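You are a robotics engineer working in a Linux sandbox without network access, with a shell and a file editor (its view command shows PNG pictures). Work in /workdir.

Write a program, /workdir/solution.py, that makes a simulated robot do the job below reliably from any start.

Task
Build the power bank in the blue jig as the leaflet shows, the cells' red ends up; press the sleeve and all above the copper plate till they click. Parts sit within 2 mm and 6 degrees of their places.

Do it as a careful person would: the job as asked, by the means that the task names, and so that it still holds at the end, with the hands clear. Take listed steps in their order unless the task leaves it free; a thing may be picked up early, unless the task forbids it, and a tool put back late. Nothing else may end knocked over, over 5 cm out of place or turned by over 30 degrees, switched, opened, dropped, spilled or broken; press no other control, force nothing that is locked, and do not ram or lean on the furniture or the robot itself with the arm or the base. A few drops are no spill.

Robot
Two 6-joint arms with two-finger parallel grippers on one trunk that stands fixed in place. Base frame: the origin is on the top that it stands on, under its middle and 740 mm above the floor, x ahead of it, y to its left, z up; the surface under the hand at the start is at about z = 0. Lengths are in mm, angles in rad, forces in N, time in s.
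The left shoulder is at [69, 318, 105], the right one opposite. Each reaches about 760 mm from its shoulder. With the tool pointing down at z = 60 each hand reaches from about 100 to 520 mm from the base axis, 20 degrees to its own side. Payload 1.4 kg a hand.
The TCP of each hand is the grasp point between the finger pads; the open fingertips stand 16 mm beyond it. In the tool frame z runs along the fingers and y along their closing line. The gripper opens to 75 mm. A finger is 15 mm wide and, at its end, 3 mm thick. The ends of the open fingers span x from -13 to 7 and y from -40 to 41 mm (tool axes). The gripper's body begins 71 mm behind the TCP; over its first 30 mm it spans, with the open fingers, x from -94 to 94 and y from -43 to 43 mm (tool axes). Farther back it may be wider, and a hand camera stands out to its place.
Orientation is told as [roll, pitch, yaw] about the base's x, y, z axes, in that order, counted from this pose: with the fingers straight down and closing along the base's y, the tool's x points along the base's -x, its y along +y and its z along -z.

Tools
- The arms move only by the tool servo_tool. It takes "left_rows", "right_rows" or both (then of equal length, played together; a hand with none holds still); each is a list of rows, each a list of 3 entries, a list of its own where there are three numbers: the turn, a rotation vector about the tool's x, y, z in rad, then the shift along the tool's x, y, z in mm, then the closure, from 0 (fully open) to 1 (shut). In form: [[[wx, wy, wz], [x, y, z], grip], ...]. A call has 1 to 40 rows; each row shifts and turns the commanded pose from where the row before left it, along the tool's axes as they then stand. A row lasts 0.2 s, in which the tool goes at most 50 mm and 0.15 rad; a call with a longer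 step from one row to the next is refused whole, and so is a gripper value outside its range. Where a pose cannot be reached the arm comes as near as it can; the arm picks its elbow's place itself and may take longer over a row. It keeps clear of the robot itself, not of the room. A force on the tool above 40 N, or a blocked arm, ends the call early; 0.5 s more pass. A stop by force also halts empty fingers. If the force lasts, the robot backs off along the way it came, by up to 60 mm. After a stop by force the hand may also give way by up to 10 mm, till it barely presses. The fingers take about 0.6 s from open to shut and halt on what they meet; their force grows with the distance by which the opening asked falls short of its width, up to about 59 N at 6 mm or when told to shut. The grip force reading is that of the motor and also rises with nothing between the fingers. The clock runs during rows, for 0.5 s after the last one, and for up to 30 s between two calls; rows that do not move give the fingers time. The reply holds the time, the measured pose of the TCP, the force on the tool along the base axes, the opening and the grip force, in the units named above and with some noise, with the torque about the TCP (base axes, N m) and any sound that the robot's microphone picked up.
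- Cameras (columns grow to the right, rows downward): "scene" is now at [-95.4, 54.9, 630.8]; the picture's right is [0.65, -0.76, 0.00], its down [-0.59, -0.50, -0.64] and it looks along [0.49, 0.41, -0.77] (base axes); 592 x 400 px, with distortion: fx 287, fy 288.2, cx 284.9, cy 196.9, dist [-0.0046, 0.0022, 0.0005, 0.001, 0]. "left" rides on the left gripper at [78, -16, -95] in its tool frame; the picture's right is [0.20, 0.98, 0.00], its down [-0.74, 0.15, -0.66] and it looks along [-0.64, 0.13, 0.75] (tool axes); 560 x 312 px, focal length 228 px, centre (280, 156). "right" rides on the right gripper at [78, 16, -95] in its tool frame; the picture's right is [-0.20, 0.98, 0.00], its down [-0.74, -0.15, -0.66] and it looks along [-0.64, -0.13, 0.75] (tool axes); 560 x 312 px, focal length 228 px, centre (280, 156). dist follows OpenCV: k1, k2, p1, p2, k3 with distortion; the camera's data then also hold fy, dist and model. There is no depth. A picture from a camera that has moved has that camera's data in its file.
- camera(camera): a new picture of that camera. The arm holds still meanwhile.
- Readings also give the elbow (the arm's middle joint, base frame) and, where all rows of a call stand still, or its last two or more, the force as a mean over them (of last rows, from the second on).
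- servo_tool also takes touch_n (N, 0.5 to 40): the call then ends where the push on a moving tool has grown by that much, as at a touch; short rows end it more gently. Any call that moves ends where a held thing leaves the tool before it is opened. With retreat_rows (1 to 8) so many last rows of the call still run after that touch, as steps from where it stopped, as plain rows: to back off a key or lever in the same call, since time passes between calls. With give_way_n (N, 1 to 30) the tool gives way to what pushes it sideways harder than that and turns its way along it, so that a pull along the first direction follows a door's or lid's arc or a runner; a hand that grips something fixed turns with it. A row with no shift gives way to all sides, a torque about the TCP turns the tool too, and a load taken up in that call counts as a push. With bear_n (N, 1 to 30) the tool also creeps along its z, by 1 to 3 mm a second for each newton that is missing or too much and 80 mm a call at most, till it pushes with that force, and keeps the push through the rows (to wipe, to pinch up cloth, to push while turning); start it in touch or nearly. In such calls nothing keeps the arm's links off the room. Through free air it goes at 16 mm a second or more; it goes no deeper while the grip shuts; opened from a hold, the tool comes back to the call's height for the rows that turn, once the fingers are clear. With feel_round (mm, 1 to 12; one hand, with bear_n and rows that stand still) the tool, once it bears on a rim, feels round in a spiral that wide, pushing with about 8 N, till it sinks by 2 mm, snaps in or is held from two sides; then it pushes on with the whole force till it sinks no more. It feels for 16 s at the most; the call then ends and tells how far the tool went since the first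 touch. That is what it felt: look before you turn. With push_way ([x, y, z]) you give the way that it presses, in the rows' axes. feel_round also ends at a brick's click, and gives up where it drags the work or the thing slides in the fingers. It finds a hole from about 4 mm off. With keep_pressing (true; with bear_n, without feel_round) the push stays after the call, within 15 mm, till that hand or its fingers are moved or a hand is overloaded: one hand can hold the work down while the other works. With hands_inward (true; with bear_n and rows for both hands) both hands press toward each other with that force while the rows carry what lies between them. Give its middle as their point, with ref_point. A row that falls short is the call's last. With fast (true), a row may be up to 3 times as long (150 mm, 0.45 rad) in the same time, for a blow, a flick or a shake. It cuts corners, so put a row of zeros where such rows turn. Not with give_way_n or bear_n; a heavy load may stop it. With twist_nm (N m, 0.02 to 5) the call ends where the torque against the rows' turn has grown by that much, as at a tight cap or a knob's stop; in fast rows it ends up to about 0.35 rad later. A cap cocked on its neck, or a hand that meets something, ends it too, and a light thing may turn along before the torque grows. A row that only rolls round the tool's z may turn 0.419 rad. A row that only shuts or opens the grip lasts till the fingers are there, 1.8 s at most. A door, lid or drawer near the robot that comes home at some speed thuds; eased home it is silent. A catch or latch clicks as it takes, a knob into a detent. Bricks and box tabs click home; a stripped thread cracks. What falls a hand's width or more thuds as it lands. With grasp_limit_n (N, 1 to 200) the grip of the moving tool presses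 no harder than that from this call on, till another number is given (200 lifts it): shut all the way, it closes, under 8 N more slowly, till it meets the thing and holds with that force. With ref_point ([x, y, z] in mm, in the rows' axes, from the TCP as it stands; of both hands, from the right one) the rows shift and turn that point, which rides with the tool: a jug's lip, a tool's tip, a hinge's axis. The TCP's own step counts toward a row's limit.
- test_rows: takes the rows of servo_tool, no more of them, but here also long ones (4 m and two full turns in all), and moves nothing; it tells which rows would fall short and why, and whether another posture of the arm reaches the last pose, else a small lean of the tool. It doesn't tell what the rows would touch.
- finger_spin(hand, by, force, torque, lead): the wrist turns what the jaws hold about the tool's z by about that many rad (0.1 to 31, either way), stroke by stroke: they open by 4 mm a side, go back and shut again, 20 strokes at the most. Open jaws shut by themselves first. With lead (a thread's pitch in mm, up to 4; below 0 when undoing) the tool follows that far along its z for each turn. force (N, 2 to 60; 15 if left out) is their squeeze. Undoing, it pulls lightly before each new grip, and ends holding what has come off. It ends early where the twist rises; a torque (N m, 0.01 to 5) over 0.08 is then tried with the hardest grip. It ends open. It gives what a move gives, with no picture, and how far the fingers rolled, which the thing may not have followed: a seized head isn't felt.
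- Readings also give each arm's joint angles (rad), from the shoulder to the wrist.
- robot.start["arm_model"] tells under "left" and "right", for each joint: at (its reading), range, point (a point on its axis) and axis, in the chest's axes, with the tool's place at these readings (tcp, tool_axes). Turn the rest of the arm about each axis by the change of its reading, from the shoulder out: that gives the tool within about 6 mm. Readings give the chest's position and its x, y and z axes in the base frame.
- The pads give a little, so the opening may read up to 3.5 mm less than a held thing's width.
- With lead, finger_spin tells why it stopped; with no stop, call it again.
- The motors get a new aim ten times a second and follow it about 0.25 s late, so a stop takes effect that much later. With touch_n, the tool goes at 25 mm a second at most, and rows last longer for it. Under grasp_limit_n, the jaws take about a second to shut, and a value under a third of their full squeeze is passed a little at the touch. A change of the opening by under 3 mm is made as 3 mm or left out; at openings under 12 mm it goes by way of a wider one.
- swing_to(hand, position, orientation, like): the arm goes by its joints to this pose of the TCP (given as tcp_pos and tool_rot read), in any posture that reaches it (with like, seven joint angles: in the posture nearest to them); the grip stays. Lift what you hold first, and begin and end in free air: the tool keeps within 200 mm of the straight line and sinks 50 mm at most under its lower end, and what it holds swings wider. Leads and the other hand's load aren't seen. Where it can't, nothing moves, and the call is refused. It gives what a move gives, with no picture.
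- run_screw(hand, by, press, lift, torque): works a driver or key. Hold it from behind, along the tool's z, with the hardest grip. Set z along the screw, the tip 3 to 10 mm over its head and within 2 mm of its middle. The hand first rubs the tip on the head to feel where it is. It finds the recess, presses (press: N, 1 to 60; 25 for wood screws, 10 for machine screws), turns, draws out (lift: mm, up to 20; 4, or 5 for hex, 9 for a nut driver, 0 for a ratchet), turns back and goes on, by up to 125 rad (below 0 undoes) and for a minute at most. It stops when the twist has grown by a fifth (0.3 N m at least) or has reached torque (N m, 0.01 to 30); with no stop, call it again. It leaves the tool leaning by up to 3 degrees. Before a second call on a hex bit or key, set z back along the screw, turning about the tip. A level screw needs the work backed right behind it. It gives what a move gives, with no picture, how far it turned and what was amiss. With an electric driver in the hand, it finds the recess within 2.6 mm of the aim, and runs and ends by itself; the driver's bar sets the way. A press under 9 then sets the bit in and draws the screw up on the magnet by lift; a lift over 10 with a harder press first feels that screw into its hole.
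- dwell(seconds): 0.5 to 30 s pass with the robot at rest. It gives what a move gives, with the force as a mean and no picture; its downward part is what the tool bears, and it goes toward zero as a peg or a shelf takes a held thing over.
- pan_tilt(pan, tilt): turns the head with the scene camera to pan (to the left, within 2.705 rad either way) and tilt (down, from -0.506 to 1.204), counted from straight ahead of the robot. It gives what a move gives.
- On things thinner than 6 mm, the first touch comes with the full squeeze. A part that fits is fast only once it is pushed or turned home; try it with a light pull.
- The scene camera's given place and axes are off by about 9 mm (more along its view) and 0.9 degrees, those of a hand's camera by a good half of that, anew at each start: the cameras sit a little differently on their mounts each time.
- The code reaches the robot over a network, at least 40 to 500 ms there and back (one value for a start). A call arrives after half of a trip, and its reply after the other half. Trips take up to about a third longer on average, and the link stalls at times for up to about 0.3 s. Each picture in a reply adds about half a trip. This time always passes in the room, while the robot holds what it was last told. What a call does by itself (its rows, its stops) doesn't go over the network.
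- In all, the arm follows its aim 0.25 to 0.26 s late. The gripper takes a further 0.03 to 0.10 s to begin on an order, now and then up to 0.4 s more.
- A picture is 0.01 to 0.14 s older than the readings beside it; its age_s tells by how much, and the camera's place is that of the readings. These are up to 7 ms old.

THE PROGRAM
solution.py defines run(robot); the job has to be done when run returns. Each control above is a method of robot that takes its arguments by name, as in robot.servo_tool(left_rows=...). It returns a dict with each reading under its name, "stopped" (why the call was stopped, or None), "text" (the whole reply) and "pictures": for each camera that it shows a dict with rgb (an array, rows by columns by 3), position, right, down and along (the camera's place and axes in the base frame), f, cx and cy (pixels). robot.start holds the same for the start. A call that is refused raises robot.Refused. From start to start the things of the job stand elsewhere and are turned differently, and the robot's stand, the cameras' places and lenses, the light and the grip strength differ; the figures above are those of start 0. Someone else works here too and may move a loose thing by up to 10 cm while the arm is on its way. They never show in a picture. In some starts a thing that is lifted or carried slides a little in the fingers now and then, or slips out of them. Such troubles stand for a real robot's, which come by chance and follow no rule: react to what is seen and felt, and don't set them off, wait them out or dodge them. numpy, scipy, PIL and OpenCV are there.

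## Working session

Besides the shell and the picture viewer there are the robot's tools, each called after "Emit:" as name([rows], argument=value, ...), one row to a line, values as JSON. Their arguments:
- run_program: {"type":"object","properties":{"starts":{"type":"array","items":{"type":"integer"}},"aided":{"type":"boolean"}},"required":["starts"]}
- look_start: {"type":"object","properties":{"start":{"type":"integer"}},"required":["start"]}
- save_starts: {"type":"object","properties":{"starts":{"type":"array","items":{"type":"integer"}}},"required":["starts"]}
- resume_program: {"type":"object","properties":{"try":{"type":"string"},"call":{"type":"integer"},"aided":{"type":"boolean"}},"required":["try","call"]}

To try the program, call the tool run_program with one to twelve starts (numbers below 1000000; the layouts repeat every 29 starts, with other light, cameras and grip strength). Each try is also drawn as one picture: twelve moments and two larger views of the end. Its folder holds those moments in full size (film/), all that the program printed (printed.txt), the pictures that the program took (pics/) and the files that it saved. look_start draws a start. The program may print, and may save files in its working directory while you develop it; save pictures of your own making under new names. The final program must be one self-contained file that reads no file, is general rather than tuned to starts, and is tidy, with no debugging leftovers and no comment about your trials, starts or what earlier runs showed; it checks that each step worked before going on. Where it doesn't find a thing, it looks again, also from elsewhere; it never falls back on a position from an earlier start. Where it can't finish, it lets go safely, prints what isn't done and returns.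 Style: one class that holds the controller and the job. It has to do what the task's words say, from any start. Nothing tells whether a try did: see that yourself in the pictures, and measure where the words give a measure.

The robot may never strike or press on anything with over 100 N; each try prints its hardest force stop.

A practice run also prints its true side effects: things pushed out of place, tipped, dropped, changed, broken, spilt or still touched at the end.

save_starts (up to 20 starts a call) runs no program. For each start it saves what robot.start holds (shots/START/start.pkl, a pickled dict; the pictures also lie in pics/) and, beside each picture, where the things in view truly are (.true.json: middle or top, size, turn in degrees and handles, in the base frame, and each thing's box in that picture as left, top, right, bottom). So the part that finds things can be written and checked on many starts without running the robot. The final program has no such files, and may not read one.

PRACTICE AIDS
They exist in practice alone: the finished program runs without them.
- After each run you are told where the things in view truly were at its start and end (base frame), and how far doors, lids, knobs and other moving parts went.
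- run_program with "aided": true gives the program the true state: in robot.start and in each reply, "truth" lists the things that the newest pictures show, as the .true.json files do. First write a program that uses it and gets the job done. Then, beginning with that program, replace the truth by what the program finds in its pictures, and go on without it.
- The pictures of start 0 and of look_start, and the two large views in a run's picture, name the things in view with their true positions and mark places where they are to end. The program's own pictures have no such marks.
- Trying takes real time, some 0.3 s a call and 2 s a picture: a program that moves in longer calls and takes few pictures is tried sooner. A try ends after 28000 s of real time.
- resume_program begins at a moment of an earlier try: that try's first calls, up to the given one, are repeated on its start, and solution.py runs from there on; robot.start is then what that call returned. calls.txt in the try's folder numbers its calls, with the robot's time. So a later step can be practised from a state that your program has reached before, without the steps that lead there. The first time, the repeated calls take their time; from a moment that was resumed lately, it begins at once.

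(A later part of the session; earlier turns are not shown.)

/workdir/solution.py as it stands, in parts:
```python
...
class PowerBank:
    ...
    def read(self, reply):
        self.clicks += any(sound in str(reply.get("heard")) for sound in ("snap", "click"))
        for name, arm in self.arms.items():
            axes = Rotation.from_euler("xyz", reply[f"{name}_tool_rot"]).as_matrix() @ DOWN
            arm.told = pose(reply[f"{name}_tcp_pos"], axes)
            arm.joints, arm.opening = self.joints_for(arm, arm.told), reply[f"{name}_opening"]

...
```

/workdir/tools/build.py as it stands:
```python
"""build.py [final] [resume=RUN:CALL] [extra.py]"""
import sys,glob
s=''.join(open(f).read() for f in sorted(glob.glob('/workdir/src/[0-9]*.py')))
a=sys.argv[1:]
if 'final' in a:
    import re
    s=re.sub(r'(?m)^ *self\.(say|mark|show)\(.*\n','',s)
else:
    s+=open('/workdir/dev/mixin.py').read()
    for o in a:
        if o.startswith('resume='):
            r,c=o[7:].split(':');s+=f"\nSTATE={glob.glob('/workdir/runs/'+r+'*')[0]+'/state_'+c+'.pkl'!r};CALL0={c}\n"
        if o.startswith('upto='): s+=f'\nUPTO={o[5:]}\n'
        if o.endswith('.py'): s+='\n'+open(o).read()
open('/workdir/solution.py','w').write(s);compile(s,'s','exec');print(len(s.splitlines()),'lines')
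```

```bash
cd /workdir && python tools/build.py && wc -l solution.py && python -c "import ast;ast.parse(open('solution.py').read())" && ls runs | tail -12
```

```text
2510 lines
2510 solution.py
034_start160
034_start161
035_start162
035_start163
035_start165
035_start166
035_start167
035_start168
035_start169
035_start170
035_start172
035_start173
```

Emit:
run_program(starts=[177,179,188,189,191,194,199,195,200,198], aided=true)

```text
start 177: the program ran to its end; ended at 1158 s after 551 calls; force stops 0; side effects: none; picture: runs/036_start177/film.png
truly, at the start (base frame, mm): bottom cap middle [304.0, -60.0, 5.0], turned -90.0 degrees; spring plate middle [191.0, -189.0, 18.0], turned -88.0 degrees; cell frame middle [-9.0, 150.0, 38.0], turned 40.0 degrees; round cell middle [97.0, -4.0, 33.0], turned -177.0 degrees; round cell middle [314.0, 45.0, 33.0], turned -66.0 degrees; round cell middle [106.0, 68.0, 33.0], turned -163.0 degrees; round cell middle [126.0, 154.0, 33.0], turned 96.0 degrees; round cell middle [376.0, 43.0, 33.0], turned -68.0 degrees; round cell middle [144.0, -51.0, 33.0], turned -164.0 degrees; round cell middle [325.0, 253.0, 33.0], turned -21.0 degrees; round cell middle [349.0, 326.0, 33.0], turned 39.0 degrees; copper contact plate middle [269.0, -187.0, 21.0], turned -88.0 degrees; outer sleeve middle [338.0, 142.0, 33.0], turned 134.0 degrees; charging board middle [347.0, -185.0, 21.0], turned -88.0 degrees; charge indicator middle [75.0, -132.0, 6.0], turned -60.0 degrees; torch module middle [298.0, -346.0, 6.0], turned 93.0 degrees
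truly, at the end (base frame, mm): bottom cap middle [210.0, -40.0, 17.0], turned -90.0 degrees; cell frame middle [210.0, -40.0, 54.0], turned 90.0 degrees; round cell middle [199.0, -8.0, 52.0], turned -122.0 degrees; round cell middle [221.0, -29.0, 52.0], turned -10.0 degrees; round cell middle [199.0, -29.0, 52.0], turned 169.0 degrees; round cell middle [199.0, -51.0, 52.0], turned 58.0 degrees; round cell middle [221.0, -51.0, 52.0], turned -32.0 degrees; round cell middle [221.0, -8.0, 52.0], turned 173.0 degrees; round cell middle [221.0, -72.0, 52.0], turned -77.0 degrees; round cell middle [199.0, -73.0, 52.0], turned -54.0 degrees; copper contact plate middle [210.0, -40.0, 90.0], turned -91.0 degrees; outer sleeve middle [210.0, -40.0, 52.0], turned 90.0 degrees; charging board middle [210.0, -40.0, 97.0], turned -90.0 degrees; charge indicator middle [210.0, -15.0, 100.0], turned -70.0 degrees; torch module middle [218.0, -45.0, 100.0], turned 163.0 degrees; top cap middle [210.0, -40.0, 94.0], turned -90.0 degrees
The power bank is built.

start 179: the program ran to its end; ended at 1994 s after 856 calls; force stops 0; side effects: none; picture: runs/036_start179/film.png
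truly, at the start (base frame, mm): bottom cap middle [347.0, 61.0, 5.0], turned -96.0 degrees; spring plate middle [252.0, -175.0, 18.0], turned -94.0 degrees; cell frame middle [146.0, -45.0, 38.0], turned 63.0 degrees; round cell middle [175.0, 241.0, 33.0], turned 179.0 degrees; round cell middle [337.0, 227.0, 33.0], turned -104.0 degrees; round cell middle [261.0, 88.0, 33.0], turned -86.0 degrees; round cell middle [335.0, 292.0, 33.0], turned 147.0 degrees; round cell middle [62.0, 105.0, 33.0], turned 31.0 degrees; round cell middle [135.0, 159.0, 33.0], turned 42.0 degrees; round cell middle [405.0, 265.0, 33.0], turned -35.0 degrees; round cell middle [197.0, 86.0, 33.0], turned 152.0 degrees; copper contact plate middle [329.0, -180.0, 21.0], turned -94.0 degrees; outer sleeve middle [427.0, 186.0, 33.0], turned -33.0 degrees; charging board middle [407.0, -185.0, 21.0], turned -94.0 degrees; charge indicator middle [75.0, -178.0, 6.0], turned 19.0 degrees; torch module middle [525.0, -196.0, 6.0], turned 123.0 degrees
truly, at the end (base frame, mm): bottom cap middle [260.0, 10.0, 17.0], turned -90.0 degrees; copper contact plate middle [259.0, 9.0, 90.0], turned -90.0 degrees; outer sleeve middle [260.0, 10.0, 52.0], turned -90.0 degrees; charging board middle [259.0, 9.0, 97.0], turned -90.0 degrees; torch module middle [267.0, 4.0, 100.0], turned 164.0 degrees; top cap middle [454.0, -21.0, 13.0], turned -102.0 degrees; cell holder middle [236.0, 226.0, 10.0], turned -78.0 degrees
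Not done: indicator, top cap, port cover

start 188: the program ran to its end; ended at 1172 s after 586 calls; force stops 0; side effects: none; picture: runs/036_start188/film.png
truly, at the start (base frame, mm): bottom cap middle [343.0, 215.0, 5.0], turned -82.0 degrees; spring plate middle [240.0, 60.0, 18.0], turned -90.0 degrees; cell frame middle [368.0, 420.0, 38.0], turned -89.0 degrees; round cell middle [349.0, 346.0, 33.0], turned -58.0 degrees; round cell middle [464.0, 498.0, 33.0], turned -44.0 degrees; round cell middle [154.0, 217.0, 33.0], turned -169.0 degrees; round cell middle [459.0, 45.0, 33.0], turned 3.0 degrees; round cell middle [171.0, 465.0, 33.0], turned 101.0 degrees; round cell middle [356.0, 524.0, 33.0], turned 152.0 degrees; round cell middle [20.0, 434.0, 33.0], turned -165.0 degrees; round cell middle [59.0, 95.0, 33.0], turned -48.0 degrees; copper contact plate middle [318.0, 60.0, 21.0], turned -90.0 degrees; outer sleeve middle [441.0, 368.0, 33.0], turned -90.0 degrees; charging board middle [396.0, 60.0, 21.0], turned -90.0 degrees; charge indicator middle [168.0, -9.0, 6.0], turned -37.0 degrees; torch module middle [187.0, 157.0, 6.0], turned -16.0 degrees
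truly, at the end (base frame, mm): bottom cap middle [260.0, 210.0, 17.0], turned -90.0 degrees; outer sleeve middle [260.0, 210.0, 52.0], turned 90.0 degrees; charge indicator middle [260.0, 235.0, 100.0], turned 35.0 degrees; torch module middle [268.0, 205.0, 100.0], turned 49.0 degrees; button cap middle [250.0, 199.0, 101.0], turned -19.0 degrees; top cap middle [260.0, 210.0, 94.0], turned -90.0 degrees; port cover middle [260.0, 180.0, 107.0], turned -89.0 degrees
The power bank is built.

start 189: the program ran to its end; ended at 1203 s after 583 calls; force stops 0; side effects: none; picture: runs/036_start189/film.png
truly, at the start (base frame, mm): bottom cap middle [365.0, 60.0, 5.0], turned -90.0 degrees; spring plate middle [259.0, -117.0, 18.0], turned -91.0 degrees; cell frame middle [367.0, 182.0, 38.0], turned 169.0 degrees; round cell middle [178.0, 12.0, 33.0], turned -10.0 degrees; round cell middle [356.0, 381.0, 33.0], turned 56.0 degrees; round cell middle [412.0, 390.0, 33.0], turned 34.0 degrees; round cell middle [131.0, 59.0, 33.0], turned -46.0 degrees; round cell middle [248.0, -17.0, 33.0], turned 163.0 degrees; round cell middle [71.0, -7.0, 33.0], turned 96.0 degrees; round cell middle [310.0, 398.0, 33.0], turned 39.0 degrees; copper contact plate middle [337.0, -119.0, 21.0], turned -91.0 degrees; outer sleeve middle [470.0, 200.0, 33.0], turned -99.0 degrees; charging board middle [415.0, -121.0, 21.0], turned -91.0 degrees; charge indicator middle [326.0, 67.0, 6.0], turned 85.0 degrees; torch module middle [200.0, -56.0, 6.0], turned -165.0 degrees; button cap middle [158.0, -112.0, 5.0], turned 74.0 degrees
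truly, at the end (base frame, mm): bottom cap middle [260.0, 60.0, 17.0], turned -90.0 degrees; copper contact plate middle [261.0, 60.0, 90.0], turned -89.0 degrees; outer sleeve middle [260.0, 60.0, 52.0], turned 90.0 degrees; charging board middle [261.0, 60.0, 97.0], turned -89.0 degrees; charge indicator middle [260.0, 85.0, 100.0], turned 86.0 degrees; torch module middle [269.0, 55.0, 100.0], turned -115.0 degrees; button cap middle [251.0, 49.0, 101.0], turned -75.0 degrees; top cap middle [260.0, 60.0, 94.0], turned -90.0 degrees
The power bank is built.

start 191: the program ran to its end; ended at 1194 s after 649 calls; force stops 0; side effects: none; picture: runs/036_start191/film.png
truly, at the start (base frame, mm): bottom cap middle [372.0, 4.0, 5.0], turned -83.0 degrees; spring plate middle [312.0, -140.0, 18.0], turned -89.0 degrees; cell frame middle [361.0, 152.0, 38.0], turned -88.0 degrees; round cell middle [76.0, 137.0, 33.0], turned -141.0 degrees; round cell middle [443.0, -49.0, 33.0], turned 107.0 degrees; round cell middle [485.0, 10.0, 33.0], turned -121.0 degrees; round cell middle [358.0, 275.0, 33.0], turned -157.0 degrees; round cell middle [205.0, 128.0, 33.0], turned 133.0 degrees; round cell middle [443.0, 8.0, 33.0], turned 171.0 degrees; round cell middle [132.0, 180.0, 33.0], turned -178.0 degrees; round cell middle [177.0, 289.0, 33.0], turned -21.0 degrees; copper contact plate middle [390.0, -138.0, 21.0], turned -89.0 degrees; outer sleeve middle [447.0, 155.0, 33.0], turned -79.0 degrees; charging board middle [468.0, -136.0, 21.0], turned -89.0 degrees; charge indicator middle [372.0, -255.0, 14.0], turned -104.0 degrees; torch module middle [124.0, -187.0, 6.0], turned 156.0 degrees
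truly, at the end (base frame, mm): copper contact plate middle [260.0, 9.0, 90.0], turned -90.0 degrees; charging board middle [260.0, 9.0, 97.0], turned -90.0 degrees; charge indicator middle [260.0, 34.0, 100.0], turned -47.0 degrees; torch module middle [268.0, 4.0, 100.0], turned -169.0 degrees; button cap middle [250.0, -2.0, 101.0], turned 1.0 degrees; top cap middle [260.0, 10.0, 94.0], turned -90.0 degrees
The power bank is built.

start 194: the program ran to its end; ended at 1859 s after 925 calls; force stops 0; side effects: none; picture: runs/036_start194/film.png
truly, at the start (base frame, mm): bottom cap middle [357.0, 140.0, 5.0], turned 12.0 degrees; spring plate middle [129.0, -22.0, 18.0], turned -94.0 degrees; cell frame middle [67.0, 116.0, 38.0], turned 173.0 degrees; round cell middle [361.0, 214.0, 33.0], turned -149.0 degrees; round cell middle [364.0, 52.0, 33.0], turned 110.0 degrees; round cell middle [161.0, 160.0, 33.0], turned -39.0 degrees; round cell middle [344.0, 329.0, 33.0], turned -151.0 degrees; round cell middle [340.0, 425.0, 33.0], turned -55.0 degrees; round cell middle [456.0, 229.0, 33.0], turned 162.0 degrees; round cell middle [209.0, 62.0, 33.0], turned -116.0 degrees; copper contact plate middle [206.0, -27.0, 21.0], turned -94.0 degrees; outer sleeve middle [452.0, 325.0, 33.0], turned -89.0 degrees; charging board middle [284.0, -33.0, 21.0], turned -94.0 degrees; charge indicator middle [472.0, -73.0, 6.0], turned 11.0 degrees; torch module middle [387.0, -120.0, 6.0], turned -18.0 degrees; button cap middle [159.0, 62.0, 5.0], turned 42.0 degrees
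truly, at the end (base frame, mm): bottom cap middle [260.0, 110.0, 17.0], turned -90.0 degrees; outer sleeve middle [260.0, 110.0, 52.0], turned 90.0 degrees; charge indicator middle [260.0, 135.0, 100.0], turned 48.0 degrees; torch module middle [268.0, 105.0, 100.0], turned 0.0 degrees; button cap middle [250.0, 99.0, 101.0], turned 164.0 degrees; top cap middle [260.0, 110.0, 94.0], turned -90.0 degrees; port cover middle [260.0, 80.0, 107.0], turned -89.0 degrees; circuit parts rest middle [204.0, -62.0, 8.0], turned -94.0 degrees; cell holder middle [260.0, 295.0, 10.0], turned -90.0 degrees; power bank leaflet middle [625.0, 106.0, 133.0], turned -90.0 degrees; housing parts rest middle [320.0, -305.0, 8.0], turned -90.0 degrees
}, **options)
  File "solution.py", line 2464, in f
    if time.time() - T0 > globals().get('WALL', 3400): raise RuntimeError('wall time')
                                                       ^^^^^^^^^^^^^^^^^^^^^^^^^^^^^^^
RuntimeError: wall time

start 199: the program ran to its end; ended at 1164 s after 607 calls; force stops 0; side effects: none; picture: runs/036_start199/film.png
truly, at the start (base frame, mm): bottom cap middle [299.0, -164.0, 5.0], turned -80.0 degrees; spring plate middle [181.0, -325.0, 18.0], turned -84.0 degrees; cell frame middle [373.0, 117.0, 38.0], turned 93.0 degrees; round cell middle [107.0, 60.0, 33.0], turned -165.0 degrees; round cell middle [150.0, -118.0, 33.0], turned -81.0 degrees; round cell middle [441.0, -322.0, 33.0], turned 118.0 degrees; round cell middle [425.0, -26.0, 33.0], turned -158.0 degrees; round cell middle [22.0, 87.0, 33.0], turned -74.0 degrees; round cell middle [142.0, 210.0, 33.0], turned 16.0 degrees; round cell middle [242.0, -57.0, 33.0], turned -175.0 degrees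; round cell middle [116.0, -183.0, 33.0], turned 38.0 degrees; copper contact plate middle [259.0, -317.0, 21.0], turned -84.0 degrees; outer sleeve middle [310.0, 211.0, 33.0], turned 0.0 degrees; charging board middle [336.0, -309.0, 21.0], turned -84.0 degrees; top cap middle [408.0, -121.0, 13.0], turned -106.0 degrees; port cover middle [345.0, -404.0, 20.0], turned -84.0 degrees
truly, at the end (base frame, mm): bottom cap middle [210.0, -140.0, 17.0], turned -90.0 degrees; cell frame middle [211.0, -141.0, 54.0], turned 90.0 degrees; round cell middle [221.0, -108.0, 52.0], turned -98.0 degrees; round cell middle [200.0, -108.0, 52.0], turned 127.0 degrees; copper contact plate middle [211.0, -141.0, 90.0], turned 90.0 degrees; outer sleeve middle [210.0, -140.0, 52.0], turned -90.0 degrees; charging board middle [211.0, -141.0, 97.0], turned -90.0 degrees; button cap middle [201.0, -152.0, 101.0], turned 56.0 degrees; top cap middle [210.0, -140.0, 94.0], turned -90.0 degrees
The power bank is built.

start 195: the program ran to its end; ended at 1435 s after 679 calls; force stops 1, the hardest at 48 N; side effects: none; picture: runs/036_start195/film.png
truly, at the start (base frame, mm): bottom cap middle [349.0, 82.0, 5.0], turned 174.0 degrees; spring plate middle [233.0, -99.0, 18.0], turned -89.0 degrees; cell frame middle [7.0, 98.0, 38.0], turned -24.0 degrees; round cell middle [85.0, 160.0, 33.0], turned -163.0 degrees; round cell middle [281.0, 319.0, 33.0], turned 132.0 degrees; round cell middle [363.0, 220.0, 33.0], turned 112.0 degrees; round cell middle [365.0, 168.0, 33.0], turned -164.0 degrees; round cell middle [259.0, 80.0, 33.0], turned 85.0 degrees; round cell middle [128.0, 161.0, 33.0], turned -144.0 degrees; round cell middle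 [96.0, -58.0, 33.0], turned 57.0 degrees; round cell middle [258.0, 0.0, 33.0], turned 12.0 degrees; copper contact plate middle [310.0, -98.0, 21.0], turned -89.0 degrees; outer sleeve middle [413.0, 385.0, 33.0], turned 127.0 degrees; charging board middle [388.0, -97.0, 21.0], turned -89.0 degrees; charge indicator middle [136.0, -150.0, 6.0], turned -109.0 degrees; torch module middle [418.0, 20.0, 6.0], turned -56.0 degrees
truly, at the end (base frame, mm): bottom cap middle [210.0, 60.0, 17.0], turned 90.0 degrees; outer sleeve middle [210.0, 60.0, 52.0], turned 90.0 degrees; charging board middle [211.0, 60.0, 97.0], turned -90.0 degrees; charge indicator middle [211.0, 85.0, 100.0], turned -83.0 degrees; torch module middle [219.0, 55.0, 100.0], turned -18.0 degrees; button cap middle [201.0, 49.0, 101.0], turned -113.0 degrees; top cap middle [210.0, 60.0, 94.0], turned -90.0 degrees; port cover middle [210.0, 30.0, 107.0], turned -89.0 degrees
The power bank is built.

start 200: the program ran to its end; ended at 1104 s after 565 calls; force stops 0; side effects: none; picture: runs/036_start200/film.png
truly, at the start (base frame, mm): bottom cap middle [345.0, -125.0, 5.0], turned 96.0 degrees; spring plate middle [230.0, -288.0, 18.0], turned -90.0 degrees; cell frame middle [370.0, 126.0, 38.0], turned -13.0 degrees; round cell middle [210.0, -134.0, 33.0], turned 81.0 degrees; round cell middle [123.0, -83.0, 33.0], turned 164.0 degrees; round cell middle [404.0, 255.0, 33.0], turned -177.0 degrees; round cell middle [164.0, 64.0, 33.0], turned 45.0 degrees; round cell middle [125.0, 200.0, 33.0], turned 45.0 degrees; round cell middle [367.0, 208.0, 33.0], turned 129.0 degrees; round cell middle [210.0, -79.0, 33.0], turned 162.0 degrees; round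 cell middle [104.0, -152.0, 33.0], turned 134.0 degrees; copper contact plate middle [308.0, -287.0, 21.0], turned -90.0 degrees; outer sleeve middle [460.0, 75.0, 33.0], turned -90.0 degrees; charging board middle [386.0, -286.0, 21.0], turned -90.0 degrees; charge indicator middle [357.0, -45.0, 6.0], turned 90.0 degrees; button cap middle [166.0, -166.0, 5.0], turned 72.0 degrees
truly, at the end (base frame, mm): bottom cap middle [260.0, -90.0, 17.0], turned 90.0 degrees; cell frame middle [260.0, -91.0, 54.0], turned -90.0 degrees; round cell middle [271.0, -79.0, 52.0], turned 132.0 degrees; round cell middle [249.0, -58.0, 52.0], turned 86.0 degrees; round cell middle [250.0, -122.0, 52.0], turned 105.0 degrees; round cell middle [271.0, -101.0, 52.0], turned 38.0 degrees; round cell middle [271.0, -122.0, 52.0], turned 8.0 degrees; round cell middle [250.0, -101.0, 52.0], turned 89.0 degrees; round cell middle [271.0, -58.0, 52.0], turned 154.0 degrees; round cell middle [250.0, -79.0, 52.0], turned 169.0 degrees; copper contact plate middle [260.0, -90.0, 90.0], turned 90.0 degrees; outer sleeve middle [260.0, -90.0, 52.0], turned -90.0 degrees; charging board middle [260.0, -90.0, 97.0], turned -90.0 degrees; charge indicator middle [260.0, -65.0, 100.0], turned 107.0 degrees; torch module middle [268.0, -95.0, 100.0], turned -73.0 degrees; button cap middle [250.0, -101.0, 101.0], turned 34.0 degrees
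The power bank is built.

start 198: the program ran to its end; ended at 1656 s after 828 calls; force stops 0; side effects: none; picture: runs/036_start198/film.png
truly, at the start (base frame, mm): bottom cap middle [343.0, 81.0, 5.0], turned -90.0 degrees; spring plate middle [292.0, -90.0, 18.0], turned -98.0 degrees; cell frame middle [400.0, 342.0, 38.0], turned -11.0 degrees; round cell middle [525.0, 235.0, 33.0], turned 103.0 degrees; round cell middle [437.0, 263.0, 33.0], turned -119.0 degrees; round cell middle [332.0, 250.0, 33.0], turned 62.0 degrees; round cell middle [169.0, 149.0, 33.0], turned 125.0 degrees; round cell middle [401.0, 147.0, 33.0], turned -42.0 degrees; round cell middle [89.0, 109.0, 33.0], turned -28.0 degrees; round cell middle [165.0, 239.0, 9.0], turned 90.0 degrees; round cell middle [468.0, 191.0, 33.0], turned -155.0 degrees; copper contact plate middle [369.0, -101.0, 21.0], turned -98.0 degrees; outer sleeve middle [319.0, 432.0, 33.0], turned 166.0 degrees; charging board middle [446.0, -112.0, 21.0], turned -98.0 degrees; charge indicator middle [51.0, -112.0, 6.0], turned -98.0 degrees; torch module middle [275.0, -159.0, 14.0], turned 160.0 degrees
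truly, at the end (base frame, mm): bottom cap middle [260.0, 60.0, 17.0], turned -90.0 degrees; outer sleeve middle [260.0, 60.0, 52.0], turned 90.0 degrees; charge indicator middle [259.0, 84.0, 100.0], turned -91.0 degrees; torch module middle [268.0, 54.0, 100.0], turned 170.0 degrees; button cap middle [250.0, 48.0, 101.0], turned 122.0 degrees; top cap middle [260.0, 60.0, 94.0], turned -89.0 degrees; port cover middle [258.0, 29.0, 110.0], turned 91.0 degrees; cell holder middle [260.0, 245.0, 10.0], turned -90.0 degrees; rubber keymat middle [318.0, -318.0, 18.0], turned -90.0 degrees; front housing middle [240.0, -355.0, 20.0], turned -90.0 degrees; display module middle [318.0, -394.0, 18.0], turned -90.0 degrees
Not done: port cover
```

```bash
cd /workdir && python tools/sum.py 036_start179 036_start194 036_start198 036_start195 | sed -e 's/cell@[0-9]*: P[lr] r* *c0\.[0-9]* | //g' -e 's/rrrrr/R/g' | cut -c1-2500
```

```text
036_start179 surveyed@77: ex21 | bottom cap@99: Pc r c0.53 | spring plate@129: Pp R c0.53 | cell frame@152: Pf r c0.67 | cell@284: Pl SLID rr c0.67 | sleeve@338: Pl Rppp snap p c0.48 | copper plate@360: Pp c0.69 | board@395: Pr Rpp snap p c0.6 | button@446: SHIFT(butt) Pr R snap p c0.74 | torch@481: Pr Rp snap p c0.73 | end@856: Pl GONE MISSED ex22 SHIFT(indi-none) Pr MISSED SHIFT(indi-none) ex2 SHIFT(indi) STOP#551 MISSED SHIFT(indi) STOP#560 MISSED SHIFT(indi) STOP#569 MISSED SHIFT(indi) STOP#578 MISSED SHIFT(indi) STOP#587 MISSED SHIFT(indi-none) ex16 SHIFT(indi) BLOCKED MISSED SHIFT(indi) BLOCKED MISSED SHIFT(indi) BLOCKED MISSED SHIFT(indi) BLOCKED MISSED SHIFT(indi) BLOCKED MISSED SHIFT(indi) BLOCKED MISSED SHIFT(indi) GONE MISSED ex30 SHIFT(indi-none) ex14 SHIFT(indi-none) ex40 SHIFT(indi) BLOCKED MISSED | cpu 411 wall 3035 rss 366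 
036_start194 surveyed@118: ex40 | bottom cap@140: Pc c0.61 | spring plate@167: Pp R c0.47 | cell frame@216: ex9 Pf rr c0.74 | sleeve@393: Pl Rppp snap p c0.47 | copper plate@413: Pp rr c0.71 | board@447: Pl Rp snap p c0.64 | button@615: SHIFT(butt) Pl rpppp AGAIN pppp AGAIN Rpppp AGAIN SHIFT(butt) SHIFT(butt) Pl Rp snap p c0.82 | torch@778: Pl MISSED Pr Rpppp AGAIN Rpppp AGAIN Rpppp AGAIN Pr Rpppp AGAIN Rp snap p c0.7 | indicator@845: Pr Rpppp AGAIN Rp snap p c0.45 | top cap@873: Pc Rpp snap p c0.81 | port cover@925: Pc c0.97 pppppppppppp snap p c0.97 | end@925: Traceback | cpu 190 wall 3401 rss 334 
036_start198 surveyed@64: ex15 | bottom cap@110: SHIFT(butt) Pc r c0.57 | spring plate@139: Pp R c0.5 | cell frame@165: Pf r c0.77 | cell@363: SHIFT(cell) RIVAL MISSED SHIFT(cell) SHIFT(cell) Pl r c0.68 | sleeve@386: Pl rpp snap p c0.42 | copper plate@406: Pp c0.68 | board@433: Pr Rpp snap p c0.59 | button@465: Pr R snap p c0.73 | torch@496: Pr Rp snap p c0.66 | indicator@529: Pr Rp snap p c0.38 | top cap@559: Pc Rpp snap p c0.75 | end@828: Pc c0.64 c0.36 c0.77 Pc c0.97 pppppppppppppppp c0.92 SHIFT(port-none) SHIFT(port-none) ex80 | cpu 240 wall 2673 rss 360 
036_start195 surveyed@119: STOP#103 ex40 | bottom cap@145: Pc R c0.47 | spring plate@172: Pp R c0.51 | cell frame@213: ex8 Pf c0.58 | sleeve@387: Pl rpp snap p c0.35 | copper plate@407: Pp c0.65 | board@434: Pr Rpp snap p c0.57 | button@490: SHIFT(butt) Pl Rp snap p c0.65 | torch@523: Pl rrrrpp snap p c0.56 | indicator@562: Pl Rp snap p c0.45 | top cap@604: SHIFT(top) Pc rrpp snap p c0.63 | port cover@678: Pc R c0.81 c0.84 c0.65 Pc R c0.86 p snap p c0.87 | end@679:  | cpu 174 wall 2296 rss 364 
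```

```bash
cd /workdir && cat src/60_job.py src/90_run.py
```

```text
    # ------------------------------------------------------------------ the job

    def at_hand(self, name):
        """The loose parts of a kind, the nearest to the jig first; they are searched for if none is known."""
        if not any(thing.proof >= SURE for thing in self.loose(name)):
            self.explore([name])
        if not self.loose(name) and self.suspects:
            while self.suspects:
                self.forget(self.suspects.pop())
            self.explore([name])
        things = [thing for thing in self.loose(name) if thing.proof >= SURE] or self.loose(name)
        return sorted(things, key=lambda thing: norm(self.middle(thing) - self.jig.pose[:3, 3]))

    def shift(self, thing):
        """Stands a part on a free spot from which it can be seated; False if there is no way to."""
        plan = self.plan_standing(thing) or self.plan_laying(thing)
        self.dropped.add(thing.name)
        self.say("SHIFT", thing.name, thing.pose[:3, 3], plan and (plan.arm.name, plan.cost, plan.put.place[:3, 3], plan.put.place[2, 2], plan.grasp.tool[:3, 2]))
        if plan and self.pick(plan) and not self.put_down(plan.arm, plan.put.place, plan.put.opening):
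            self.set_aside(plan)
        if plan:
            self.failures.append((plan.arm.name, plan.put.place @ plan.grasp.tool))
        return plan is not None

    def riders(self, bearer):
        """The small parts that lie on or in a thing."""
        model = self.models[bearer.name]
        return [thing for thing in self.loose() if self.models[thing.name].radius < 15 and thing is not bearer
                and (np.abs(carry(inverse(bearer.pose), self.middle(thing))[:2]) < model.half + 2).all()]

    def neighbours(self, thing):
        """The loose parts that stand close enough to a part to be in the hand's way, the nearest first."""
        def apart(other):
            return norm(self.middle(other) - self.middle(thing)) - self.models[other.name].radius - self.models[thing.name].radius

        return sorted((other for other in self.loose() if other is not thing and apart(other) < 50), key=apart)

    def turn_button(self):
        """The button's ends look alike but only one of them clicks: if it will not, it counts as upended."""
        self.say("TURN")
        self.button_tried = True
        for thing in self.loose("button"):
            self.put_right(thing, self.swapped("button", thing.pose))

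    def crowd(self):
        """The tall loose parts that stand close enough to the jig to be in the hand's way there."""
        jig = self.boxes([(self.jig.pose, (*self.models["jig"].half, 100), 0)])
        return [thing for thing in self.loose() if self.middle(thing)[2] > 15 and not PARTS[thing.name].level
                and self.measure(jig, carry(thing.pose, self.models[thing.name].skin)).min() < 28]

    def make_way(self, things, seat):
        """Moves one of some parts that cannot go straight to their seat, or what is in the way of that."""
        crowd = self.crowd() if any(self.plan_seating(thing, seat, 0) for thing in things) else []
        if not any(self.shift(thing) for thing in crowd + things + self.neighbours(things[0])):
            for thing in things if self.pinched else ():
                self.suspect(thing)
            self.pinched = True

    def mount(self, name, hole):
        """Fetches one part and seats it, first moving what is in the way; whether it is done."""
        refusals, lowest, self.pinched = 0, name in ("bottom cap", "spring plate"), False
        for _ in range(20):
            if lowest:
                self.explore(SMALL, 10)
            things = self.at_hand(name)
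            if not things or refusals > 5:
                break
            if lowest and any(self.shift(rider) for rider in self.riders(things[0]) + self.riders(self.jig)):
                continue
            seat = self.seat_of(name, hole)
            plan = next(filter(None, (self.plan_seating(thing, seat) for thing in things)), None)
            if not plan:
                self.make_way(things, seat)
                continue
            self.say("PLAN", name, plan.arm.name, plan.cost, plan.thing.pose[:3, 3], plan.grasp.tool[:3, 2], plan.pick.opening)
            offset = inverse(self.jig.pose) @ plan.put.place
            if self.pick(plan) and self.seat(plan, self.jig.pose @ offset):
                return True
            self.set_aside(plan)
            refusals += plan.refused
            if plan.refused and name == "button":
                self.turn_button()
        return False

    def build(self):
        """Does the job, step by step, and says what is left if a step cannot be done."""
        steps = [(name, hole) for name in PARTS for hole in (HOLES if name == "cell" else [(0, 0, 0)])]
        try:
            if self.stack or self.survey():
                self.mark("surveyed")
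                while len(self.stack) <= len(steps) and self.mount(*steps[len(self.stack) - 1]):
                    self.mark("built " + self.stack[-1].name)
        finally:
            for arm in self.arms.values():
                self.release(arm)
                self.park(arm)
            undone = [name for name, _ in steps[max(len(self.stack) - 1, 0):]]
            print("Not done: " + ", ".join(undone) if undone else "The power bank is built.")

def run(robot):
    PowerBank(robot).build()
```

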